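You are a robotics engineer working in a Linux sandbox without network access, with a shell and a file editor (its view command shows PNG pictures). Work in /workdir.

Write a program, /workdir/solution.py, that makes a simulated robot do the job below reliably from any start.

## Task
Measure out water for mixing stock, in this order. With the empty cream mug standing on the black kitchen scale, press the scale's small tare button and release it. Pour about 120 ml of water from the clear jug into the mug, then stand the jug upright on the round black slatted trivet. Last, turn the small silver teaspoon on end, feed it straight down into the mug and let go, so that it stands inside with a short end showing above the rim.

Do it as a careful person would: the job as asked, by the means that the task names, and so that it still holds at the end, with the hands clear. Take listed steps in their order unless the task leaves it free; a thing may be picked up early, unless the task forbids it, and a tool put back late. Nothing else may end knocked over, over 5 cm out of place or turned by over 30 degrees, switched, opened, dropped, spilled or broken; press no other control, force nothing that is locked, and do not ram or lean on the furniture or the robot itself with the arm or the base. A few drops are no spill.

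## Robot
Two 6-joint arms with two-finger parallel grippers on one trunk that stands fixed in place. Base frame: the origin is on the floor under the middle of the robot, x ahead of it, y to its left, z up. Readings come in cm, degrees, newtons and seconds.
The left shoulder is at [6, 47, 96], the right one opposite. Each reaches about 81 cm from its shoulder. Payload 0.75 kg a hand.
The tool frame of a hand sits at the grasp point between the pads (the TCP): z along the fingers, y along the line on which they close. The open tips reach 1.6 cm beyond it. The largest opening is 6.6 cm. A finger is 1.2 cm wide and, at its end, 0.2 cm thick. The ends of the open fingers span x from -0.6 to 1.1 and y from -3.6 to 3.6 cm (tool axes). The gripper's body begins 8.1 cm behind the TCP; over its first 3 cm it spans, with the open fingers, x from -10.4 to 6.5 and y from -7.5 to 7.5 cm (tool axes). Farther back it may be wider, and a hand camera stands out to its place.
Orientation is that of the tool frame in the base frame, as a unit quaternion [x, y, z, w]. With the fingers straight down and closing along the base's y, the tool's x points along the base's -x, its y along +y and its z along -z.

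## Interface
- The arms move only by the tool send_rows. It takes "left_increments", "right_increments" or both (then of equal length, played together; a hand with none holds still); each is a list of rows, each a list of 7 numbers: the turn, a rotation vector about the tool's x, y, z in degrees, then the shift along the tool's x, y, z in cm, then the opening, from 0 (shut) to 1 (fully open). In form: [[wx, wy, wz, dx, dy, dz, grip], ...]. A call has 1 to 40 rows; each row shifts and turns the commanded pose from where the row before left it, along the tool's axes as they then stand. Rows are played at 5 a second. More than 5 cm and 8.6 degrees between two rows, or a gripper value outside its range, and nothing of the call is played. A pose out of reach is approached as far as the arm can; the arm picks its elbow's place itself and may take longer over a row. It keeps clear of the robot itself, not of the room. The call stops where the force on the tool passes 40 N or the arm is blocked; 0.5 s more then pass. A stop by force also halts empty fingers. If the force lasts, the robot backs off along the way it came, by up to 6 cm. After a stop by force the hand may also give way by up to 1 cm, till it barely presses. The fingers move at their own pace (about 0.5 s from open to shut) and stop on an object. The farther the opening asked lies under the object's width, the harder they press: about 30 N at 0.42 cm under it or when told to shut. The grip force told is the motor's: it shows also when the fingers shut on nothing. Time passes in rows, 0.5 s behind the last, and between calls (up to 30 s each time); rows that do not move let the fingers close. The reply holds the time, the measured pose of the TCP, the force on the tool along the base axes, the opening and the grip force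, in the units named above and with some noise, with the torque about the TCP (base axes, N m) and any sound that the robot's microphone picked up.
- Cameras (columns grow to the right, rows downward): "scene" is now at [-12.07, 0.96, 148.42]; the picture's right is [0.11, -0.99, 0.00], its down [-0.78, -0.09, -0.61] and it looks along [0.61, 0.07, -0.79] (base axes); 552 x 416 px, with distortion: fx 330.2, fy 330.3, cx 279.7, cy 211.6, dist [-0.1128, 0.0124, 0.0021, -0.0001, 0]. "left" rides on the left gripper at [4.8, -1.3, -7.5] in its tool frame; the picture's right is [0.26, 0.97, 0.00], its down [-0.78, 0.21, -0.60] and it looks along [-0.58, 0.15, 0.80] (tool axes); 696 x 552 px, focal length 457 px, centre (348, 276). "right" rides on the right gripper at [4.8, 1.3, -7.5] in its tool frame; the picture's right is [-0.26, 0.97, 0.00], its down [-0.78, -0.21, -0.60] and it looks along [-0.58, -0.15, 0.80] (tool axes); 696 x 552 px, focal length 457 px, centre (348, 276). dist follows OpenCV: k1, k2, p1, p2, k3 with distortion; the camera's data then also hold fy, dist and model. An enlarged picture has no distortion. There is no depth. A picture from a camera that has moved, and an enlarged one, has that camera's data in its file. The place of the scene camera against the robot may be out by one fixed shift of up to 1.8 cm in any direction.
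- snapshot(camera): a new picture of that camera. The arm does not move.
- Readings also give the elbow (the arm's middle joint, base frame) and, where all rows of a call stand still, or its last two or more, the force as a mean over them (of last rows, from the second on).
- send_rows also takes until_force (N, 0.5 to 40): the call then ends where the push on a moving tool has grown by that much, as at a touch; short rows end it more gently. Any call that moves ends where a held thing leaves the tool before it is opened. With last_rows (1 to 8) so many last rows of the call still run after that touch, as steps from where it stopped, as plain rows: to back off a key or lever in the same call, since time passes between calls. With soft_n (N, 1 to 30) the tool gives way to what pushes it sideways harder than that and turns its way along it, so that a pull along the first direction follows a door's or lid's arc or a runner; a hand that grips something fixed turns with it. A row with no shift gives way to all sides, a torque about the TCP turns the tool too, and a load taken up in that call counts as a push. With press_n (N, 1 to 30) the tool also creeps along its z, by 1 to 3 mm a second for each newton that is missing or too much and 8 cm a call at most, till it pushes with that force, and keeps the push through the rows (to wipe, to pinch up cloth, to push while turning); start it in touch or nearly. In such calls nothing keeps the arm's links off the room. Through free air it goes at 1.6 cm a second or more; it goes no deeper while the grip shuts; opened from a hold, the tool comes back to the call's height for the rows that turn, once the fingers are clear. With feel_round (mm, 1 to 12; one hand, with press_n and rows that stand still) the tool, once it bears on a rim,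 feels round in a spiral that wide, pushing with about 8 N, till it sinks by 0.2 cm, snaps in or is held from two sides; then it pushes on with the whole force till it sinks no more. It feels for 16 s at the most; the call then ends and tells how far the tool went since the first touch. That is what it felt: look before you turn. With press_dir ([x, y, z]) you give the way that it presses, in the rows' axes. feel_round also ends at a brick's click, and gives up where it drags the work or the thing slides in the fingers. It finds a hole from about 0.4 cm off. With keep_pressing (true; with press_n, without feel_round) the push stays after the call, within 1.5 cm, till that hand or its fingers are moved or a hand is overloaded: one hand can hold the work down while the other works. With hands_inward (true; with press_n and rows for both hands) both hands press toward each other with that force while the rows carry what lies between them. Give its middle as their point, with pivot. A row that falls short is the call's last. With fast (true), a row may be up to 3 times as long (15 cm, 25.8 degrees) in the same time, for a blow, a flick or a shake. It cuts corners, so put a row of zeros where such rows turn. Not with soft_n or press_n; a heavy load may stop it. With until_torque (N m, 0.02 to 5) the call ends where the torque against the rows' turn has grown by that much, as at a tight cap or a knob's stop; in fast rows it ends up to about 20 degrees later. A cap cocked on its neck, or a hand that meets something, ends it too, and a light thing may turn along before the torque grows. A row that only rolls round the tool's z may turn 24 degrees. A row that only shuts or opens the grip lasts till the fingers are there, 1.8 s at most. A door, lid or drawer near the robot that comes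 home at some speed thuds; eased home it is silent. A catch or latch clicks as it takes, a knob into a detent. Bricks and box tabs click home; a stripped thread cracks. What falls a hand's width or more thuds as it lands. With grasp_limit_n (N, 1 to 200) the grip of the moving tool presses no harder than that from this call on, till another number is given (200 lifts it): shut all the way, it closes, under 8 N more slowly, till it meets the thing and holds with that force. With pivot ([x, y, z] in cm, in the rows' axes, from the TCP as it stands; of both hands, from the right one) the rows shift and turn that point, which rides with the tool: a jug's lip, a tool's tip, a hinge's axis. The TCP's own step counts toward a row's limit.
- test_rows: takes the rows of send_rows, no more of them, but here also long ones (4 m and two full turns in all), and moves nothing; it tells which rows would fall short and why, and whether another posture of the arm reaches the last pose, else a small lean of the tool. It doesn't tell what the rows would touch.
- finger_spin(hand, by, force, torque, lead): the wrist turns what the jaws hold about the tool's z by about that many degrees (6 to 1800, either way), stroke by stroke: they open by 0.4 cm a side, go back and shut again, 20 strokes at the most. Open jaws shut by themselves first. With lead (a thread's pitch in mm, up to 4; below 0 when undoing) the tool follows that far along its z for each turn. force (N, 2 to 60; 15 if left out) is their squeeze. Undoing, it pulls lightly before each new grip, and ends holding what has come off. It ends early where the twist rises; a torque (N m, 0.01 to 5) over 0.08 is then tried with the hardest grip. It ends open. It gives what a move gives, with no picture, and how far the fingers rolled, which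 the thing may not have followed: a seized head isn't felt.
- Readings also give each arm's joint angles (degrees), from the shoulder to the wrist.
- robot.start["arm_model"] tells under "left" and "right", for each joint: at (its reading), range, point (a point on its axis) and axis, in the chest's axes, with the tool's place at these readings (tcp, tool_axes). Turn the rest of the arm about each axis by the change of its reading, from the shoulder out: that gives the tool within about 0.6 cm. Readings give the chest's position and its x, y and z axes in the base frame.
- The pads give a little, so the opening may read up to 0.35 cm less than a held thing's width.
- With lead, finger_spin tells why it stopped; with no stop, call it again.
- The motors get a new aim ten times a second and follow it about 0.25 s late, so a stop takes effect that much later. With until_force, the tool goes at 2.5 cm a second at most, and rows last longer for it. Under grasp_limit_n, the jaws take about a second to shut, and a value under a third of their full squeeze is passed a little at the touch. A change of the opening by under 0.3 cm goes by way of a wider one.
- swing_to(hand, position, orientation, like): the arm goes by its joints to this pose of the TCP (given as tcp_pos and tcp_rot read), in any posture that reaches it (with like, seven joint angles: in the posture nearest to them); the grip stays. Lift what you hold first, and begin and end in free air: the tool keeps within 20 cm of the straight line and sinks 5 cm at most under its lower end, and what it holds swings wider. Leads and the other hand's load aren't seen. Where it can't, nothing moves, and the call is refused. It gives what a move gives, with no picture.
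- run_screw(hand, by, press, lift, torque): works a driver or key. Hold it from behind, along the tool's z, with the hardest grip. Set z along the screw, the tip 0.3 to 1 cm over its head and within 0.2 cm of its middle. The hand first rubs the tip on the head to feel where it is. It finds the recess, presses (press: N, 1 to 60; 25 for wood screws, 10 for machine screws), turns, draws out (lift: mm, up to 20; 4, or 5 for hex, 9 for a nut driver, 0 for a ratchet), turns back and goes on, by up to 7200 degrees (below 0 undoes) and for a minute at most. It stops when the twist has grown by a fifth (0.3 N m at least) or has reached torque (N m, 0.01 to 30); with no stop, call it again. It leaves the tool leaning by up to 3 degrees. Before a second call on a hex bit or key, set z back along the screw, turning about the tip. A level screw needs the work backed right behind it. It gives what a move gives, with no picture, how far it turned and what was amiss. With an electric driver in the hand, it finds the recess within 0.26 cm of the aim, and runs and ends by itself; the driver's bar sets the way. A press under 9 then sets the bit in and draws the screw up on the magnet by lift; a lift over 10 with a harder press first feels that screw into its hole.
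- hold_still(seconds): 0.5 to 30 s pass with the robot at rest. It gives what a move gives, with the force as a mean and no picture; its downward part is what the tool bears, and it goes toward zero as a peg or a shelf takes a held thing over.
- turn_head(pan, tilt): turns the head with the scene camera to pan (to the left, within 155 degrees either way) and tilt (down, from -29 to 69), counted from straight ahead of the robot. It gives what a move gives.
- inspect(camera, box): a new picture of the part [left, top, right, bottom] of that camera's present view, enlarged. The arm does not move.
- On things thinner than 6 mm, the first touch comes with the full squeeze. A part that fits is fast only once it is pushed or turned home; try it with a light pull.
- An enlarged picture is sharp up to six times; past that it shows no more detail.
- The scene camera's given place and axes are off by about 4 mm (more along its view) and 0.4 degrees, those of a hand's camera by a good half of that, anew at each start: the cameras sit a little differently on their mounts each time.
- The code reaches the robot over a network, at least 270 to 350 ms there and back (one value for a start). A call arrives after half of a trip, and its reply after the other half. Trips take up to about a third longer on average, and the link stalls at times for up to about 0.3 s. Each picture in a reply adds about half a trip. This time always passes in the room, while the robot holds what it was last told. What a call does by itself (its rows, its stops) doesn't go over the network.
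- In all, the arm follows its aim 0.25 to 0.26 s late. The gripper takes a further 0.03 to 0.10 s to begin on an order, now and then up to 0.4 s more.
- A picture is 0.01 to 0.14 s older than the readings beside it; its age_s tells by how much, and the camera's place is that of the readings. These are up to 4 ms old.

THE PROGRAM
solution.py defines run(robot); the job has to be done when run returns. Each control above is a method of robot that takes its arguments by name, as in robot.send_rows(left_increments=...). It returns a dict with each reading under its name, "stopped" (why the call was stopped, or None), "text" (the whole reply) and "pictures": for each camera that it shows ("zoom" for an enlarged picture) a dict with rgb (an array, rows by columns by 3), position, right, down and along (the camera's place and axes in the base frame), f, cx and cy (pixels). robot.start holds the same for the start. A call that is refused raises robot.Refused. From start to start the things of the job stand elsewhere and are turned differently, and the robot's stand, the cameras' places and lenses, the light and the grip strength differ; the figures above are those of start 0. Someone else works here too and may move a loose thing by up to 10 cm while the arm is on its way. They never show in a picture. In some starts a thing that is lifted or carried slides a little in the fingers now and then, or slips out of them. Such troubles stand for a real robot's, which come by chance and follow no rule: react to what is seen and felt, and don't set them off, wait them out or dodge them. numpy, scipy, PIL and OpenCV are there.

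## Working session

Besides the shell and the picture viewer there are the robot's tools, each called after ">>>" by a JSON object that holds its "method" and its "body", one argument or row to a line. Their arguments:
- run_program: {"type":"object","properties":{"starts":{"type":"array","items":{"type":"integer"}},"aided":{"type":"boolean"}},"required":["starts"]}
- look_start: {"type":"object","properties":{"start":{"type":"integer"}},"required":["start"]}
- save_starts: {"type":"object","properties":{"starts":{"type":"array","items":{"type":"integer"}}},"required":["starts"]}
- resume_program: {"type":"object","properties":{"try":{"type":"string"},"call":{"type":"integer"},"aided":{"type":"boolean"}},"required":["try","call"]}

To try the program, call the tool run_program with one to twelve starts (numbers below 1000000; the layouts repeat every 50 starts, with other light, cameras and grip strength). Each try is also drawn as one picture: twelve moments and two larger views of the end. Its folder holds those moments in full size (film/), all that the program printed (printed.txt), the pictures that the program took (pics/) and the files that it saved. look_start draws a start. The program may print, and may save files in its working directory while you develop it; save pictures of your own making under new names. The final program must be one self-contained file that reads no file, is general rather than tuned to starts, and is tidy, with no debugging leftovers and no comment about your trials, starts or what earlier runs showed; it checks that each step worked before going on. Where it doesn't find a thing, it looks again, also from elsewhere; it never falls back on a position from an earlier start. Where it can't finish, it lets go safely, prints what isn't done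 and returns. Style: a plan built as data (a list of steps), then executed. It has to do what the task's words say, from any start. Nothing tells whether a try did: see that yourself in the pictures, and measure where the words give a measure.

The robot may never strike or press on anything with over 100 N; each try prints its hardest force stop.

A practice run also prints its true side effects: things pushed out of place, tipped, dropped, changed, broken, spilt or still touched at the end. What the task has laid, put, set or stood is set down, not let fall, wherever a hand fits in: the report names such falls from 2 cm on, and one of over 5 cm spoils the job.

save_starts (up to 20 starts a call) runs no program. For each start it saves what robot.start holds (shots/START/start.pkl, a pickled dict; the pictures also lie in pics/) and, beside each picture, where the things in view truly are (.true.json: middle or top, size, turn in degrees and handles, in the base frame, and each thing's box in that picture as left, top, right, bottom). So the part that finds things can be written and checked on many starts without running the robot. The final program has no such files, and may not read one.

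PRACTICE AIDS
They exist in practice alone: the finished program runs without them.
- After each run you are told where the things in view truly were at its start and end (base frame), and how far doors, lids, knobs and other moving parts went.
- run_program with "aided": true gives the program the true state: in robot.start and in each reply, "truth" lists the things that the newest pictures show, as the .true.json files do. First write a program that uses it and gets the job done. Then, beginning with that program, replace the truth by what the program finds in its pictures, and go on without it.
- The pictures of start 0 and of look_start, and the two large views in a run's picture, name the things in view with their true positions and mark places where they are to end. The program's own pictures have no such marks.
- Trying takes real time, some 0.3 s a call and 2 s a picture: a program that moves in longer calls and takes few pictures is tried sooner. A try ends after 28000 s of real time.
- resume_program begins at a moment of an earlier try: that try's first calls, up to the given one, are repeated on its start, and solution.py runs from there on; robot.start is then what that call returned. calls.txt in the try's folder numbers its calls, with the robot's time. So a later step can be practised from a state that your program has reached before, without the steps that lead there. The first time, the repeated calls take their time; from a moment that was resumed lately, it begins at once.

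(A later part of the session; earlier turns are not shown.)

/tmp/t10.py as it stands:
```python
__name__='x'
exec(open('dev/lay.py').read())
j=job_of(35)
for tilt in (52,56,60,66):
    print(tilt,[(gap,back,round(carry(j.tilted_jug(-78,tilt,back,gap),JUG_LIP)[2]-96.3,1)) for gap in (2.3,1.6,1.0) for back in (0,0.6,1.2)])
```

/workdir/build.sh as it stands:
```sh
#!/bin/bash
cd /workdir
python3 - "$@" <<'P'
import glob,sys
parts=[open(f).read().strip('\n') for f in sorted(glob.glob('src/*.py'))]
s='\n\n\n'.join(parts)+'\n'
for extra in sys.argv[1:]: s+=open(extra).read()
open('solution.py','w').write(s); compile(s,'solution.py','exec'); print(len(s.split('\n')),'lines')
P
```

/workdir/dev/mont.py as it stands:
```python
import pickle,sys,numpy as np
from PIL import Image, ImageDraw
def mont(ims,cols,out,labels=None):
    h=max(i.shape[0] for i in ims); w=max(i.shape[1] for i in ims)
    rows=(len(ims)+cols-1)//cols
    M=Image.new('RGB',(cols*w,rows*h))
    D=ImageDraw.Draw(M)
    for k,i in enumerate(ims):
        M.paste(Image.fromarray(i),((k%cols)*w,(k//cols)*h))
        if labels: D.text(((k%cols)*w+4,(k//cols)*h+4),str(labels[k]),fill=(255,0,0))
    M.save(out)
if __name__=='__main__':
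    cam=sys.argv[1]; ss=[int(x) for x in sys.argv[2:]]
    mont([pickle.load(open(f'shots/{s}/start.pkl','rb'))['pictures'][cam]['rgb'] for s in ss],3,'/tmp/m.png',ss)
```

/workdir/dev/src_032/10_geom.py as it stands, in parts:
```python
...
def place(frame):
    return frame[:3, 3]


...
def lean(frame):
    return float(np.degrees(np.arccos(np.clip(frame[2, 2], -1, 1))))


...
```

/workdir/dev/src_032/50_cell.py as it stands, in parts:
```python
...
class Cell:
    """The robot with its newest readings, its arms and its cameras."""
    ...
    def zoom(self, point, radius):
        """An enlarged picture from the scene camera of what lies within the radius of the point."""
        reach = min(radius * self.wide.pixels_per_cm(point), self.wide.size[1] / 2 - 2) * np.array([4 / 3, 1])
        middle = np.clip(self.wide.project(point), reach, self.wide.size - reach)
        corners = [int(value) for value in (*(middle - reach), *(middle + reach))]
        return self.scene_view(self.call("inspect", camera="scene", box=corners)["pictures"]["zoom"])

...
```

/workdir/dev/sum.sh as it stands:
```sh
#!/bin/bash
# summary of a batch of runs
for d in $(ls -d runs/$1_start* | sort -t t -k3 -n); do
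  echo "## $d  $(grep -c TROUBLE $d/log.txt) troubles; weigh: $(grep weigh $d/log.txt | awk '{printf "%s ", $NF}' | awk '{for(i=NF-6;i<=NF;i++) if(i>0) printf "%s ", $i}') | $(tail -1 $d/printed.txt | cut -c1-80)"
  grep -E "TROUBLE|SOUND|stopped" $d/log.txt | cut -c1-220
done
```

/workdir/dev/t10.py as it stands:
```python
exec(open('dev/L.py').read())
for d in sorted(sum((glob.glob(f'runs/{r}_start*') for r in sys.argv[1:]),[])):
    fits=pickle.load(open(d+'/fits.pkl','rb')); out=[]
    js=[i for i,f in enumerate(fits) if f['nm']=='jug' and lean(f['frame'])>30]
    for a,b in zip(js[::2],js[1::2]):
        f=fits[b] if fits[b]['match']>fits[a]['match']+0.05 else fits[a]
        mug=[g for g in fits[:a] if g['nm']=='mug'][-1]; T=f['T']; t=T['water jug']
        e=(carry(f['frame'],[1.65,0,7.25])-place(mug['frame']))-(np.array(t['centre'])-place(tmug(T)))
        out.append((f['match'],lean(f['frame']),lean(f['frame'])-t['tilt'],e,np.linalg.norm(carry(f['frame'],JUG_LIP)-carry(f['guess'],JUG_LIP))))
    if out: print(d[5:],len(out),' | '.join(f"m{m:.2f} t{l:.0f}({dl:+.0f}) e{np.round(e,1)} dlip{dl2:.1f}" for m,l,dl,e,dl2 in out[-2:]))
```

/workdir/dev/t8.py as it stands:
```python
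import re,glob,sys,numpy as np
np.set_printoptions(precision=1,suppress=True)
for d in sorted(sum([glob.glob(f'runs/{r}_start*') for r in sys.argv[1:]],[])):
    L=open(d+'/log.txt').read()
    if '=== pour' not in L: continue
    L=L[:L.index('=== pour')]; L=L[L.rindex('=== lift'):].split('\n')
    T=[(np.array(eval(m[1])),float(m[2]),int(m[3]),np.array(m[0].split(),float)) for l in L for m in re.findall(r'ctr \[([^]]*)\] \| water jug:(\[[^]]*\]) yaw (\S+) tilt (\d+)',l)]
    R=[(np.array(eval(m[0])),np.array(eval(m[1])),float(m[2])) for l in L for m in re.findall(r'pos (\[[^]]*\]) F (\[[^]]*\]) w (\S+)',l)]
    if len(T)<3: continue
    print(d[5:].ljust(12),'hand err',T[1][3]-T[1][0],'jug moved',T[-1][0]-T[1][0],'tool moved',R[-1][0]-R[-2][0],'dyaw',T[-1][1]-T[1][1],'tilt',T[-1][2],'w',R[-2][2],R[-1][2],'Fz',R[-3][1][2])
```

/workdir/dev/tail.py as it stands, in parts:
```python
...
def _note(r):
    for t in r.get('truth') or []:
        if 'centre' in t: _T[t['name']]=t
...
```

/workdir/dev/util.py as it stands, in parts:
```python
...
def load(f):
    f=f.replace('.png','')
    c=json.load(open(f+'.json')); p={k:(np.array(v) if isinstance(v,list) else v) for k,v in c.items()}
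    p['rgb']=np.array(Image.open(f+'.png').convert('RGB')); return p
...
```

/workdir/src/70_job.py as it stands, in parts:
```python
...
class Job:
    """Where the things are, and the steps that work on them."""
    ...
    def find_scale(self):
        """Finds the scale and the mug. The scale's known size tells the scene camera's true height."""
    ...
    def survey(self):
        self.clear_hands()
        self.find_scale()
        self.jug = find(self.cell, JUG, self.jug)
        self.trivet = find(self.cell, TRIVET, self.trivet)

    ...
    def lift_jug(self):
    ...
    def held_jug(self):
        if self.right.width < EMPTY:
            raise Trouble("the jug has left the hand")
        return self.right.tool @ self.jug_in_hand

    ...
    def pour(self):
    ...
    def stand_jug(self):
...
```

```bash
cd /workdir; cp -r src dev/src_032; dev/sum.sh 032 | cut -c1-170; python3 dev/t8.py 032; python3 dev/t10.py 032; cat > dev/pud.py <<'E'
import glob,pickle,cv2,numpy as np,sys
sys.path.insert(0,'dev')
from mont import mont
ims=[];names=[]
for d in sorted(glob.glob(f'runs/{sys.argv[1]}_start*')):
    names.append(d[9:])
    f=[f for f in pickle.load(open(d+'/fits.pkl','rb')) if f['nm']=='panel'][-1]
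    ims.append(cv2.resize(cv2.imdecode(f['jpg'],1),None,fx=0.75,fy=0.75))
mont(ims,4,'/tmp/m.png',names)
E
python3 dev/pud.py 032; for s in 85 87; do awk '/=== pour/{f=1} /=== stand the jug/{f=0} f' runs/032_start$s/log.txt | awk '/weigh/{printf "%s ", $NF} /right rows/{printf "T "}'; echo; done
```

```text
## runs/032_start53  0 troubles; weigh: 119 119 119 119 126 319 143  | Done, with 119 g of water in the mug.
## runs/032_start56  1 troubles; weigh: 120 120 120 120 122 232 145  | Done, with 120 g of water in the mug.
[168 256.7]   left rows 26 pos [30.34, 28.14, 93.55] F [5.5, -3.0, 4.9] w 0.0 q [27.9, 1.1, 0.0, 115.3, 16.0, 73.5, 50.5] stopped in row 7 (left hand): the held thing lef
[168 256.7] TROUBLE the left arm did not get there: stopped in row 7 (left hand): the held thing left the tool; the commanded pose is now the measured one
## runs/032_start59  0 troubles; weigh: 117 117 117 117 117 333 141  | Done, with 117 g of water in the mug.
## runs/032_start64  0 troubles; weigh: 119 119 120 119 119 272 143  | Done, with 119 g of water in the mug.
## runs/032_start75  0 troubles; weigh: 118 118 118 118 118 526 142  | Done, with 118 g of water in the mug.
## runs/032_start79  0 troubles; weigh: 118 118 118 118 118 377 142  | Done, with 117 g of water in the mug.
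## runs/032_start85  0 troubles; weigh: 115 115 115 115 115 235 139  | Done, with 115 g of water in the mug.
## runs/032_start86  0 troubles; weigh: 118 118 118 118 118 526 142  | Done, with 118 g of water in the mug.
## runs/032_start87  0 troubles; weigh: 116 116 116 116 116 170 140  | Done, with 116 g of water in the mug.
## runs/032_start89  0 troubles; weigh: 118 118 118 118 118 219 142  | Done, with 118 g of water in the mug.
## runs/032_start107  0 troubles; weigh: 122 122 122 124 122 136 146  | Done, with 122 g of water in the mug.
## runs/032_start118  0 troubles; weigh: 120 120 121 120 120 146 144  | Done, with 120 g of water in the mug.
032_start107 hand err [ 0.9 -0.3  0.8] jug moved [-0.7 -0.3  2.7] tool moved [-0.2 -0.5  2.5] dyaw 1.0 tilt 5 w 0.48 0.42 Fz -2.0
032_start118 hand err [ 1.7 -1.2  0.8] jug moved [-0.6 -1.   2.2] tool moved [-0.2 -0.8  2.2] dyaw 2.0 tilt 5 w 0.54 0.45 Fz 6.3
032_start53  hand err [ 2.1 -0.9  1.3] jug moved [-0.1 -0.9  3.2] tool moved [-0.4 -0.8  2.8] dyaw 5.0 tilt 6 w 0.56 0.47 Fz -5.6
032_start56  hand err [ 1.4 -1.7  0.3] jug moved [ 0.1 -0.9  2.4] tool moved [-0.2 -0.5  2.2] dyaw -3.0 tilt 2 w 0.44 0.42 Fz 1.4
032_start59  hand err [ 0.4 -0.2  0.5] jug moved [-0.6 -0.4  2.3] tool moved [-0.2 -0.4  2.2] dyaw 2.0 tilt 3 w 0.5 0.46 Fz 4.7
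032_start64  hand err [-0.2  1.6  0.6] jug moved [-0.3 -0.1  2.3] tool moved [-0.2 -0.5  2.4] dyaw 2.0 tilt 6 w 0.51 0.43 Fz 2.7
032_start75  hand err [0.2 0.4 0.5] jug moved [-0.8 -0.1  2.5] tool moved [-0.2 -0.5  2.5] dyaw 2.0 tilt 7 w 0.57 0.44 Fz 2.4
032_start79  hand err [-0.3  2.5  1.3] jug moved [-0.2 -0.3  2.2] tool moved [-0.1 -0.7  2.5] dyaw 3.0 tilt 3 w 0.57 0.57 Fz 3.0
032_start85  hand err [0.1 2.2 1.5] jug moved [-0.1 -0.4  2.1] tool moved [-0.2 -0.7  2.6] dyaw 4.0 tilt 3 w 0.59 0.59 Fz 7.5
032_start86  hand err [ 0.4 -2.4 -0.8] jug moved [-0.4 -1.5  1.6] tool moved [-0.2 -0.7  2.1] dyaw 1.0 tilt 5 w 0.48 0.45 Fz 6.8
032_start87  hand err [0.5 1.3 1.2] jug moved [-0.4 -0.5  1.4] tool moved [-0.2 -0.4  2.1] dyaw 5.0 tilt 8 w 0.59 0.84 Fz 1.9
032_start89  hand err [ 0.3 -1.  -0.4] jug moved [-0.3 -0.3  1.6] tool moved [-0.  -0.3  1.8] dyaw 2.0 tilt 2 w 0.49 0.45 Fz 3.3
032_start107 10 m0.58 t55(+1) e[0.3 0.2 0.1] dlip0.1 | m0.55 t56(+1) e[0.3 0.1 0.1] dlip0.0
032_start118 9 m0.61 t54(-0) e[-0.  -0.1  0.2] dlip0.1 | m0.58 t55(-0) e[ 0.  -0.1  0.2] dlip0.1
032_start53 10 m0.62 t55(-0) e[-0.  -0.   0.1] dlip0.1 | m0.57 t55(+0) e[ 0.1 -0.1  0. ] dlip0.1
032_start56 8 m0.55 t53(-1) e[ 0.7 -0.  -0.5] dlip0.2 | m0.56 t54(-1) e[ 0.7 -0.  -0.5] dlip0.1
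032_start59 9 m0.55 t54(-0) e[-0.2 -0.1  0.3] dlip0.0 | m0.47 t55(-0) e[-0.1 -0.1  0.2] dlip0.0
032_start64 11 m0.44 t55(+1) e[-0.4  0.   0.6] dlip0.1 | m0.45 t56(+1) e[-0.3 -0.   0.6] dlip0.1
032_start75 9 m0.60 t54(+1) e[ 0.1 -0.   0.2] dlip0.0 | m0.62 t55(-0) e[0.  0.  0.2] dlip0.1
032_start79 9 m0.68 t54(+0) e[ 0.  -0.   0.2] dlip0.1 | m0.62 t55(-0) e[ 0.  -0.   0.2] dlip0.0
032_start85 10 m0.41 t54(+0) e[-0.9 -0.1  1. ] dlip0.1 | m0.38 t55(+0) e[-0.9 -0.1  1. ] dlip0.0
032_start86 9 m0.61 t54(-0) e[ 0.2  0.  -0. ] dlip0.1 | m0.60 t55(-0) e[ 0.2  0.  -0. ] dlip0.0
032_start87 11 m0.48 t55(+1) e[-0.6  0.   0.9] dlip0.2 | m0.44 t56(+1) e[-0.6  0.1  0.9] dlip0.1
032_start89 9 m0.37 t54(+0) e[0.1 0.1 0.1] dlip0.1 | m0.34 t55(-0) e[0.2 0.  0.1] dlip0.1
T T 0 T 0 T 0 T 0 T 0 T 0 T 0 T 0 T 0 T 0 T 5 9 12 T 19 22 T 30 33 T 48 50 T 64 68 72 75 77 T 86 90 94 96 99 102 103 T 108 110 111 T 468 T 115 T 
T 0 T 0 T 0 T 0 T 0 T 0 T 0 T 0 T 0 T 0 T 0 T 0 T 13 15 16 T 23 28 32 35 T 45 47 T 60 65 69 72 76 78 T 86 88 90 92 93 T 99 101 104 106 107 T 112 113 T 134 T 116 T 
```

View /tmp/m.png

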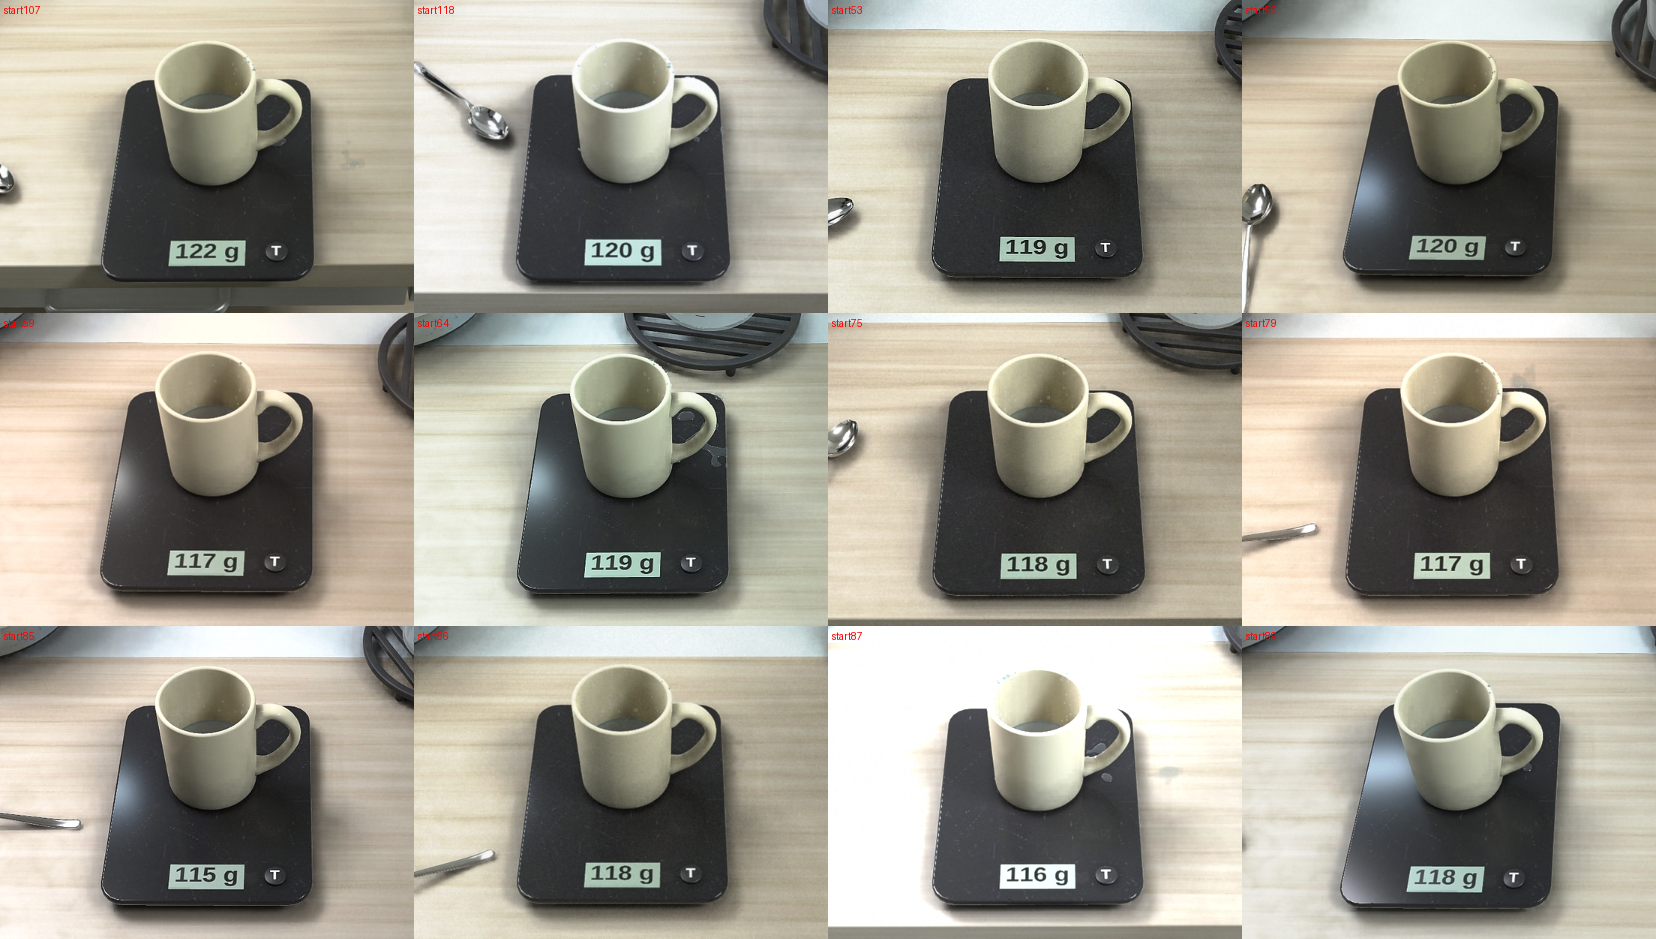

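```bash
cd /workdir && cat > dev/exp.py <<'E'

def run(robot):
    j=Job(robot); _state['cell']=j.cell; _note(robot.start)
    j.survey(); j.lift_jug()
    w=Job.weigh; n=[0]
    def shot(self,tag):
        v=self.cell.zoom(place(self.mug)+[0,-2,8],7); cv2.imwrite(f'p{n[0]:03d}_{tag}.jpg',v.rgb[...,::-1]); n[0]+=1
    def weigh(self):
        g=w(self)
        if self.jug_in_hand is not None and lean(self.held_jug())>52: shot(self,g)
        return g
    Job.weigh=weigh
    call=Cell.call
    def c(self,name,**kw):
        if name=='hold_still': shot(j,'back')
        r=call(self,name,**kw)
        if name=='hold_still': shot(j,'held')
        return r
    Cell.call=c
    j.pour(); shot(j,'away'); Job.weigh=w; j.stand_jug(); j.find_scale()
    _pk.dump(_fits,open('fits.pkl','wb'))
E
./build.sh dev/tail.py dev/exp.py; grep "=== lift" runs/032_start{64,107,87,79}/log.txt
```

```text
1375 lines
runs/032_start64/log.txt:[ 40  82.3] === lift the jug
runs/032_start107/log.txt:[ 44  89.3] === lift the jug
runs/032_start87/log.txt:[ 41  83.4] === lift the jug
runs/032_start79/log.txt:[ 26  45.3] === lift the jug
```

```bash
cd /workdir; ls; ls dev; wc -l src/*; cat build.sh
```

```text
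build.sh
dev
pics
runs
shots
solution.py
src
start0
L.py
base.py
collect.py
devlib.py
ds.py
ed.py
exp.py
false.py
kin.py
lay.py
mf.py
mkexp.py
mont.py
moved0.py
moves.py
ocr.py
pud.py
slosh.py
src_013
src_014
src_028
src_029
src_032
state.py
sum.sh
t1.py
t10.py
t11.py
t12.py
t2.py
t3.py
t4.py
t5.py
t6.py
t7.py
t8.py
tab.py
tail.py
util.py
   18 src/00_head.py
   72 src/10_geom.py
  153 src/20_view.py
  131 src/30_shapes.py
  201 src/40_arm.py
   43 src/50_cell.py
  160 src/60_find.py
  459 src/70_job.py
   50 src/80_plan.py
 1287 total
#!/bin/bash
cd /workdir
python3 - "$@" <<'P'
import glob,sys
parts=[open(f).read().strip('\n') for f in sorted(glob.glob('src/*.py'))]
s='\n\n\n'.join(parts)+'\n'
for extra in sys.argv[1:]: s+=open(extra).read()
open('solution.py','w').write(s); compile(s,'solution.py','exec'); print(len(s.split('\n')),'lines')
P
```

```bash
cd /workdir; cat src/00_head.py src/70_job.py src/80_plan.py
```

```text
"""Tares the scale, pours 120 ml into the mug, stands the jug on the trivet and the teaspoon in the mug.

Things are found by fitting their outlines to edges in the pictures. Frames are 4 x 4 matrices in the base
frame; lengths are in cm and angles in degrees.
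"""
import re
from collections import Counter, namedtuple
from functools import cached_property, partial
from itertools import product

import cv2
import numpy as np
from scipy.spatial.transform import Rotation


class Trouble(Exception):
    """A step did not work out."""


# ---------------------------------------------------------------- the job

WATER = 120
POURING_GAP = 1.6
JUG_BAR, JUG_CORNER = np.array([9.65, 0, 10.0]), np.array([8.7, 0, 12.8])
JUG_GRIP = shift(*JUG_BAR) @ turn_z(93) @ turn_y(-72) @ FINGERS_DOWN @ shift(z=1.2)
JUG_SQUEEZE = 18  # newtons; a light squeeze does not jerk the water if the handle shifts in the fingers
JUG_SKIN = np.vstack([curve([JUG_LIP, (-6.2, 0, 12.5), (-5.8, 0, 11), (-JUG_FOOT, 0, 0)], 0.5)[0],
                      *[ring(JUG_FOOT + height / JUG_HEIGHT, height, FULL_TURN[::3]) for height in range(0, 15, 2)]])
SPOON_PINCH = np.array([-5.1, 0, 0])
SPOON_AXIS = np.array([SPOON_TIP[0], 0, 0.7])
EMPTY = 0.08


def rating(side, way, obstacles, opening):
    """How comfortable a way of the tool is: the less of joint room and clearance, up to a limit."""
    points = hand_points(opening)
    return min(joint_room(side, way), 6 * min(clearance(carry(tool, points), obstacles) for tool in way), 22)


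def facing(frame, yaw):
    """An upright frame at the same place with that heading."""
    return shift(*place(frame)) @ turn_z(yaw)


def around(frame, point, yaw):
    """The frame turned about the vertical through a point."""
    return shift(*point) @ turn_z(yaw) @ shift(*-point) @ frame


class Job:
    """Where the things are, and the steps that work on them."""

    def __init__(self, robot):
        self.cell = Cell(robot)
        self.left, self.right = self.cell.left, self.cell.right
        self.scale = self.mug = self.jug = self.trivet = self.spoon = None
        self.jug_in_hand = self.spoon_in_hand = None
        self.poured = None
        self.spoon_let_go = False

    # ------------------------------------------------------------ looking

    def mug_room(self):
        parts = [(0, MUG_RADIUS, MUG_HEIGHT), (5.0, 1.4, 8.6), (6.4, 1.4, 7.9)]
        return [(carry(self.mug, [reach, 0, 0]), radius, place(self.mug)[2] + top) for reach, radius, top in parts]

    def jug_room(self):
        top = place(self.jug)[2] + JUG_HEIGHT
        return [(place(self.jug), JUG_RIM + 1, top), (carry(self.jug, [8, 0, 0]), 2.5, top)]

    def flat_room(self):
        ends = [(carry(self.scale, [x, 0, 0]), 10.0, TABLE + SCALE_HEIGHT) for x in (-4, 4)]
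        return [*ends, (place(self.trivet), TRIVET_RADIUS, TABLE + TRIVET_HEIGHT)]

    def room_under_jug(self):
        return [*self.mug_room(), *self.flat_room(), level(TABLE)]

    def find_scale(self):
        """Finds the scale and the mug. The scale's known size tells the scene camera's true height."""
        scale = find(self.cell, SCALE, self.scale)
        error = place(scale)[2] - TABLE
        self.cell.eye_too_high += error
        self.scale = shift(z=-error) @ scale
        self.mug = self.scale @ MUG_ON_SCALE
        self.find_mug()

    def find_mug(self):
        mug = confirm(self.cell, MUG, self.mug)
        if mug is None:
            raise Trouble("the mug is not seen on the scale")
        self.mug = mug

    def weigh(self):
        display = place(self.scale @ DISPLAY)
        for _ in range(3):
            view = self.cell.zoom(display, 5)
            grams = read_display(view, self.scale)
            if grams is None:
                grams = read_display(view, locate(view, display_outline, self.scale, (0, 0, 2, 1, 1, 0.5), display)[0])
            if grams is not None:
                return grams
        raise Trouble("the scale's display cannot be read")

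    def survey(self):
        self.clear_hands()
        self.find_scale()
        self.jug = find(self.cell, JUG, self.jug)
        self.trivet = find(self.cell, TRIVET, self.trivet)

    def clear_hands(self):
        """Takes the empty hands out of the way, open."""
        for arm, load in ((self.left, self.spoon_in_hand), (self.right, self.jug_in_hand)):
            if load is None:
                if arm.opening < 3:
                    arm.grip(3.5)
                arm.stand_by()

    # ------------------------------------------------------------ the tare button

    def tare(self):
        def comfort(choice):
            arm, press = choice
            way = [self.scale @ press @ shift(z=-back) for back in (16, 0)]
            return rating(arm.side, way, self.mug_room() + self.jug_room(), 0)

        presses = [BUTTON @ turn_z(yaw) @ turn_y(-22) @ FINGERS_DOWN @ shift(-0.45, 0, -FINGERTIP)
                   for yaw in (0, -15, 15)]
        arm, press = max(product((self.left, self.right), presses), key=comfort)
        arm.opening = 0
        arm.travel(self.scale @ press @ shift(z=-7))
        scale = self.scale
        for back, doubt in ((7, 1.0), (2.8, 0.4)):
            arm.settle(scale @ press @ shift(z=-back))
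            scale = sight(self.cell, arm, panel_outline, scale, place(BUTTON), doubt)
        arm.settle(shift(z=1.0) @ scale @ press, within=0.15)
        arm.touch_down(5)
        arm.stand_by()
        self.find_scale()
        grams = self.weigh()
        if abs(grams) > 1:
            raise Trouble(f"the scale shows {grams} g after the press")

    # ------------------------------------------------------------ the jug

    def grip_rating(self, jug):
        grip = jug @ JUG_GRIP
        way = [grip @ shift(z=-12), grip, shift(z=6) @ grip]
        return rating("right", way, self.mug_room(), 3)

    def handy_place(self):
        """The nearest free place, and the heading, at which the jug's handle is easy to take from the side."""
        def comfort(jug):
            slide = distance(jug, self.jug)
            if slide > 0 and clearance(place(jug)[None], self.flat_room()) < JUG_FOOT + 1:
                return -np.inf
            return min(self.grip_rating(jug), 20) - 0.4 * slide

        return max((shift(x, y) @ facing(self.jug, yaw)
                    for x, y, yaw in product(range(-3, 10, 3), range(-6, 13, 3), (-105, -95))), key=comfort)

    def turn_jug(self):
        """Swings and slides the jug, by the top of its handle, till the hand can take the handle from the side."""
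        if self.jug_in_hand is not None:
            return
        for _ in range(4):
            self.jug = find(self.cell, JUG, self.jug)
            goal = self.handy_place()
            if -120 < heading(self.jug) < -70 and self.grip_rating(self.jug) > min(self.grip_rating(goal) - 3, 16):
                return
            self.swing_jug(goal)
        raise Trouble("the jug's handle does not come round")

    def swing_jug(self, goal):
        def swung(tool, axis, sweep):
            shares = np.linspace(0, 1, int(max(abs(sweep) / 4, distance(goal, self.jug) / 0.4)) + 2)
            return [shift(*slide * share) @ around(tool, axis, sweep * share) for share in shares]

        def comfort(choice):
            flip, pinch, sweep = choice
            way = swung(self.jug @ pinch, place(self.jug), sweep)
            way = [shift(z=8) @ way[0], *way]
            return min(rating("right", way, self.mug_room(), 4), 12) - abs(sweep) / 90 - 3 * (flip == 0)

        arm, slide, short = self.right, place(goal) - place(self.jug), wrap(heading(goal) - heading(self.jug))
        choices = [(flip, shift(*JUG_CORNER) @ turn_z(flip) @ FINGERS_DOWN, sweep)
                   for flip in (180, 0) for sweep in (short, short - 360 * np.sign(short))]
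        _, pinch, sweep = max(choices, key=comfort)
        arm.opening = FULL_OPENING
        arm.travel(shift(z=7) @ self.jug @ pinch)
        jug = self.jug
        for height, doubt in ((7, 1.0), (3.5, 0.4)):
            arm.settle(shift(z=height) @ jug @ pinch)
            jug = sight(self.cell, arm, jug_outline, jug, JUG_CORNER, doubt)
        arm.opening = 4.5
        arm.settle(jug @ pinch)
        arm.grip(0)
        if not 1.2 < arm.width < 3:
            raise Trouble("the fingers missed the top of the jug's handle")
        arm.move(*swung(shift(z=0.5) @ arm.tool, carry(jug, [0, 0, JUG_CORNER[2]]), sweep))
        self.jug = goal
        arm.grip(4.5)
        arm.stand_by()

    def lift_jug(self):
        if self.jug_in_hand is not None:
            return
        arm, jug = self.right, self.jug
        arm.opening = FULL_OPENING
        arm.travel(jug @ shift(-1.5) @ JUG_GRIP @ shift(z=-13.5))
        for inward, back, doubt in ((1.5, 13.5, 1.0), (0, 8.3, 0.5)):
            arm.settle(jug @ shift(-inward) @ JUG_GRIP @ shift(z=-back))
            jug = sight(self.cell, arm, jug_outline, jug, carry(JUG_GRIP, [0, 0, -back - 7]), doubt)
        arm.opening = 3.0
        arm.settle(jug @ JUG_GRIP @ shift(z=-5.3))
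        arm.settle(jug @ JUG_GRIP)
        arm.grip(0, JUG_SQUEEZE)
        if not 0.3 < arm.width < 1.5:
            raise Trouble("the fingers missed the jug's handle")
        self.jug_in_hand = inverse(arm.tool) @ self.jug
        self.carry_jug(shift(z=4) @ self.jug @ turn_y(4), step=0.5)
        self.see_jug_in_hand()

    def held_jug(self):
        if self.right.width < EMPTY:
            raise Trouble("the jug has left the hand")
        return self.right.tool @ self.jug_in_hand

    def carry_jug(self, *goals, step=1.2, swing=3.0):
        self.right.move(*[goal @ inverse(self.jug_in_hand) for goal in goals], step=step, swing=swing)

    def see_jug_in_hand(self):
        """Measures how the jug hangs in the hand, unless the arm hides too much of it."""
        guess = self.held_jug()
        view = self.cell.zoom(carry(guess, [0, 0, JUG_HEIGHT / 2]), 14)
        fits = [locate(view, jug_outline, guess, doubt * np.array([4, 4, 4, 1, 1, 1]), carry(guess, JUG_BAR))
                for doubt in (0.6, 1.5)]
        jug, match = fits[int(fits[1][1] > fits[0][1] + 0.05)]
        if match > 0.38:
            self.jug_in_hand = inverse(self.right.tool) @ jug

    def tilted_jug(self, yaw, tilt, gap, back=0.6):
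        """The tilted jug as low as leaves the gap, with its lip that far short of the mug's middle."""
        frame = facing(self.mug, yaw) @ shift(back, 0, MUG_HEIGHT + 2.0) @ turn_y(-tilt) @ shift(*-JUG_LIP)
        lift = lift_needed(carry(frame, JUG_SKIN), self.room_under_jug(), gap)
        return shift(z=max(lift, 0)) @ frame

    def bring_jug(self, *goals):
        """Carries the jug through the goals, over whatever is in the way."""
        way = [self.held_jug()]
        for goal in goals:
            way += between(way[-1], goal, 1.2, 2.5)
        self.carry_jug(*hopping(way, JUG_SKIN, self.room_under_jug(), 2.5)[1:], step=2.0, swing=4.0)

    def pour(self):
        if self.poured is not None:
            return

        def stations(yaw):
            """The jug comes upright over the mug and tilts only there."""
            over = [self.tilted_jug(yaw, tilt, 3.5, back) for tilt, back in ((0, 2), (18, 2), (36, 0.6))]
            return [over[0] @ shift(8), *over]

        def comfort(yaw):
            way = stations(yaw) + [self.tilted_jug(yaw, tilt, POURING_GAP) for tilt in (55, 68)]
            return min(joint_room("right", [jug @ JUG_GRIP for jug in way]), 15) - abs(yaw + 78) / 8

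        self.find_scale()
        yaw = max(range(-100, -59, 5), key=comfort)
        self.bring_jug(*stations(yaw))
        try:
            grams, gap = self.weigh(), POURING_GAP
            while grams < WATER - 7:
                jug_at = partial(self.tilted_jug, yaw, gap=gap)
                tilt = self.meter_water(jug_at, self.start_flow(jug_at, grams))
                self.carry_jug(self.tilted_jug(yaw, tilt - 9, 4.0), swing=4.0)
                self.cell.call("hold_still", seconds=1.5)
                grams, gap = self.weigh(), gap + 0.7  # a jug that touched the mug made the scale read too high
            self.poured = grams
        finally:
            self.carry_jug(*stations(yaw)[::-1])

    def tilt_jug(self, jug):
        if lean(jug) > 85:
            raise Trouble("the jug gives no more water")
        self.held_jug()
        self.carry_jug(jug, swing=2.0)

    def start_flow(self, jug_at, grams):
        """Tilts the jug, with its lip kept over the mug, till the scale's reading rises; gives the tilt."""
        while True:
            self.find_mug()
            self.see_jug_in_hand()
            tilt = lean(self.held_jug())
            tilt += np.clip((55 - tilt) / 3, 0.9, 5)
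            self.tilt_jug(jug_at(tilt))
            if self.weigh() >= grams + 2:
                return tilt

    def meter_water(self, jug_at, tilt):
        """Keeps up a flow that slows as the amount nears, till it is time to stop; gives the tilt."""
        grams, gain = self.weigh(), 0
        while grams + gain <= WATER:
            before, grams = grams, self.weigh()
            gain, missing = grams - before, WATER - grams
            if gain < 1 + missing / 40:
                if missing < 3:
                    break
                tilt += np.clip(missing / 80, 0.3, 0.9)
                self.tilt_jug(jug_at(tilt))
                grams = self.weigh()
        return tilt

    def set_jug_down(self, goal):
        self.carry_jug(shift(z=1.2) @ goal, step=0.6)
        self.carry_jug(shift(z=-0.2) @ goal, step=0.4)
        self.right.touch_down(3)
        self.right.grip(3.0)
        self.jug, self.jug_in_hand = goal, None
        self.right.stand_by()

    def stand_jug(self):
        def goal_at(yaw):
            return shift(z=TRIVET_HEIGHT) @ facing(self.trivet, yaw)

        def comfort(yaw):
            grip = goal_at(yaw) @ JUG_GRIP
            way = [shift(z=4) @ grip, grip, grip @ shift(z=-9)]
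            return rating("right", way, self.mug_room(), 3) - abs(yaw + 95) / 20

        for _ in range(4):
            yaw = max(range(-125, -79, 5), key=comfort)
            self.bring_jug(shift(z=3) @ goal_at(yaw))
            self.see_jug_in_hand()
            self.trivet = find(self.cell, TRIVET, self.trivet)
            if distance(self.held_jug(), shift(z=3) @ goal_at(yaw)) < 2:
                break
        else:
            raise Trouble("the jug does not come over the trivet")
        self.set_jug_down(goal_at(yaw))
        self.jug, self.trivet = find(self.cell, JUG, self.jug), find(self.cell, TRIVET, self.trivet)
        if distance(self.jug, goal_at(yaw)) > TRIVET_RADIUS - JUG_FOOT:
            raise Trouble("the jug does not stand on the trivet")

    # ------------------------------------------------------------ the teaspoon

    def spoon_weighs(self):
        return self.weigh() > self.poured + 10

    def find_spoon(self):
        """Finds the spoon. One that has left the fingers may also lie on the scale or stand in the mug."""
        if self.spoon_in_hand is not None or self.spoon_let_go:
            return
        self.find_scale()
        lost = self.spoon is not None
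        fallen = fallen_spoon_guesses(self.cell.zoom(place(self.scale), 20), self.scale) if lost else []
        try:
            self.spoon = find(self.cell, SPOON, self.spoon, *fallen)
        except Trouble:
            self.spoon_let_go = lost and self.spoon_weighs()
            if not self.spoon_let_go:
                raise

    def pick_spoon(self):
        def pinch_of(forward, aside, twist=0):
            return shift(*SPOON_PINCH) @ turn([aside, forward, 0]) @ turn_z(twist) @ FINGERS_DOWN @ shift(z=-FINGERTIP)

        def comfort(choice):
            way = [shift(z=height) @ self.spoon @ pinch_of(*choice) for height in (9, 0)]
            room = rating("left", way, self.mug_room() + self.jug_room(), 3)
            return min(room, 14) - np.abs(choice) @ [0.4, 0.6, 0.3]

        if self.spoon_in_hand is not None or self.spoon_let_go:
            return
        arm, spoon = self.left, self.spoon
        choice = max(product((0, 8), (0, 10, -10), (0, 10, -10, 20, -20)), key=comfort)
        pinch = pinch_of(*choice)
        arm.opening = 4.5
        arm.travel(shift(z=8) @ spoon @ pinch)
        for height, doubt in ((8, 0.8), (3, 0.4)):
            arm.settle(shift(z=height) @ spoon @ pinch)
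            spoon = sight(self.cell, arm, spoon_outline, spoon, SPOON_PINCH, doubt)
        arm.opening = 2.8
        arm.settle(shift(z=1.2) @ spoon @ pinch)
        arm.touch_down(4)
        arm.grip(0)
        arm.move(shift(z=5) @ arm.tool, step=0.7)
        if not EMPTY < arm.width < 1.2:
            raise Trouble("the fingers missed the teaspoon")
        self.spoon_in_hand = inverse(pinch_of(*choice[:2]))

    def see_spoon_in_hand(self, doubt):
        """Measures how the spoon lies in the hand, whichever way it has rolled between the fingers."""
        if self.left.width < EMPTY:
            raise Trouble("the teaspoon has left the hand")
        guess = self.left.tool @ self.spoon_in_hand
        view, fits = self.cell.zoom(place(guess), 10), []
        for angle in (0, 180) if self.left.width > 0.5 else (90, -90):
            roll = shift(*SPOON_AXIS) @ turn_x(angle) @ shift(*-SPOON_AXIS)
            spread = doubt * np.array([4, 4, 4, 1.2, 1.2, 0.6])
            spoon, match = locate(view, spoon_outline, guess @ roll, spread, carry(guess, SPOON_PINCH))
            fits.append((match, spoon @ inverse(roll)))
        match, spoon = max(fits, key=lambda fit: fit[0])
        if match < 0.35:
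            raise Trouble("the teaspoon is not seen in the hand")
        self.spoon_in_hand = inverse(self.left.tool) @ spoon

    def spoon_on_end(self, height):
        """The hand with the spoon on end over the mug, its tip that high above the mug's foot."""
        spoon = facing(self.mug, 95) @ shift(0.5, 0, height) @ turn_y(90) @ shift(*-SPOON_AXIS)
        return spoon @ inverse(self.spoon_in_hand)

    def carry_spoon(self, goal):
        """Carries the spoon low over the worktop, but clear of the scale, the mug and what stands behind them."""
        behind = carry(self.scale, [113, 0, 0]), 100, TRAVEL_HEIGHT - 3
        room = [*self.mug_room(), *self.flat_room(), level(TABLE), behind]
        self.left.travel(goal, carry(self.spoon_in_hand, SPOON_SHAPE), room, 4.0)
        if self.left.width < EMPTY:
            raise Trouble("the teaspoon has left the hand")

    def turn_spoon(self):
        if not self.spoon_let_go:
            self.carry_spoon(shift(-2, 21) @ self.spoon_on_end(3))

    def feed_spoon(self):
        def lower_to(height):
            arm.move(self.spoon_on_end(height), step=0.7)
            return self.spoon_weighs()

        if self.spoon_let_go:
            return
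        arm = self.left
        over = self.spoon_on_end(MUG_HEIGHT + 4.5)
        arm.move(shift(-1, 12) @ over, over, step=2.0)
        for doubt in (1.0, 0.5, 0.5, 0.5):
            arm.settle(self.spoon_on_end(MUG_HEIGHT + 3))
            self.find_mug()
            self.see_spoon_in_hand(doubt)
            if distance(arm.tool, self.spoon_on_end(MUG_HEIGHT + 3)) < 0.6:
                break
        if any(lower_to(MUG_HEIGHT - depth) for depth in (0, 1.5, 4)):
            raise Trouble("the teaspoon meets the mug's rim")
        if not any(lower_to(MUG_FLOOR + height) for height in np.arange(1.6, -3.7, -0.4)):
            raise Trouble("the teaspoon does not reach the bottom of the mug")
        arm.grip(3.0)
        self.spoon_in_hand, self.spoon_let_go = None, True
        arm.move(shift(z=3) @ arm.tool, step=1.0)
        arm.stand_by()

    def check_spoon(self):
        if not self.spoon_weighs():
            self.spoon, self.spoon_let_go = None, False
            raise Trouble("the scale does not bear the teaspoon")

    # ------------------------------------------------------------ after trouble

    def recover(self):
        """Takes the empty hands out of the way, and a held jug back over the place that it came from."""
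        if self.right.width < EMPTY:
            self.jug_in_hand = None
        if self.left.width < EMPTY:
            self.spoon_in_hand = None
        self.clear_hands()
        if self.jug_in_hand is not None:
            self.bring_jug(shift(z=3) @ self.jug)
            self.see_jug_in_hand()
            self.trivet = find(self.cell, TRIVET, self.trivet)

    def put_jug_back(self):
        if self.jug_in_hand is not None:
            self.bring_jug(shift(z=3) @ self.jug)
            self.set_jug_down(self.jug)

    def put_spoon_back(self):
        if self.spoon_in_hand is not None:
            self.carry_spoon(shift(z=2) @ self.spoon @ inverse(self.spoon_in_hand))
            self.left.touch_down(4)
            self.spoon_in_hand = None
# ---------------------------------------------------------------- the plan

Step = namedtuple("Step", "title action back")  # after trouble, the plan goes back by that many steps
PLAN = [
    Step("find the things", Job.survey, 0),
    Step("tare the scale", Job.tare, 1),
    Step("turn the jug's handle towards the hand", Job.turn_jug, 0),
    Step("lift the jug", Job.lift_jug, 1),
    Step("pour 120 ml into the mug", Job.pour, 2),
    Step("stand the jug on the trivet", Job.stand_jug, 3),
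    Step("find the teaspoon", Job.find_spoon, 0),
    Step("pick up the teaspoon", Job.pick_spoon, 1),
    Step("turn the teaspoon on end", Job.turn_spoon, 2),
    Step("stand the teaspoon in the mug", Job.feed_spoon, 3),
    Step("confirm that the teaspoon is in the mug", Job.check_spoon, 4),
]
RECOVERY = Step("clear the hands", Job.recover, 0)
LETTING_GO = [
    Step("put the jug back", Job.put_jug_back, 0),
    Step("put the teaspoon back", Job.put_spoon_back, 0),
    RECOVERY,
]
TRIES = 5


def attempt(job, step):
    try:
        step.action(job)
    except Trouble as trouble:
        print(f"Could not {step.title}: {trouble}.")
        return False
    return True


def run(robot):
    job, failures, index = Job(robot), Counter(), 0
    while index < len(PLAN):
        step = PLAN[index]
        if attempt(job, step):
            index += 1
            continue
        failures[step] += 1
        attempt(job, RECOVERY)
        if failures[step] == TRIES:
            for last in LETTING_GO:
                attempt(job, last)
            print("Not done: " + "; ".join(left.title for left in PLAN[index:]) + ".")
            return
        index -= step.back
    print(f"Done, with {job.poured} g of water in the mug.")
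```

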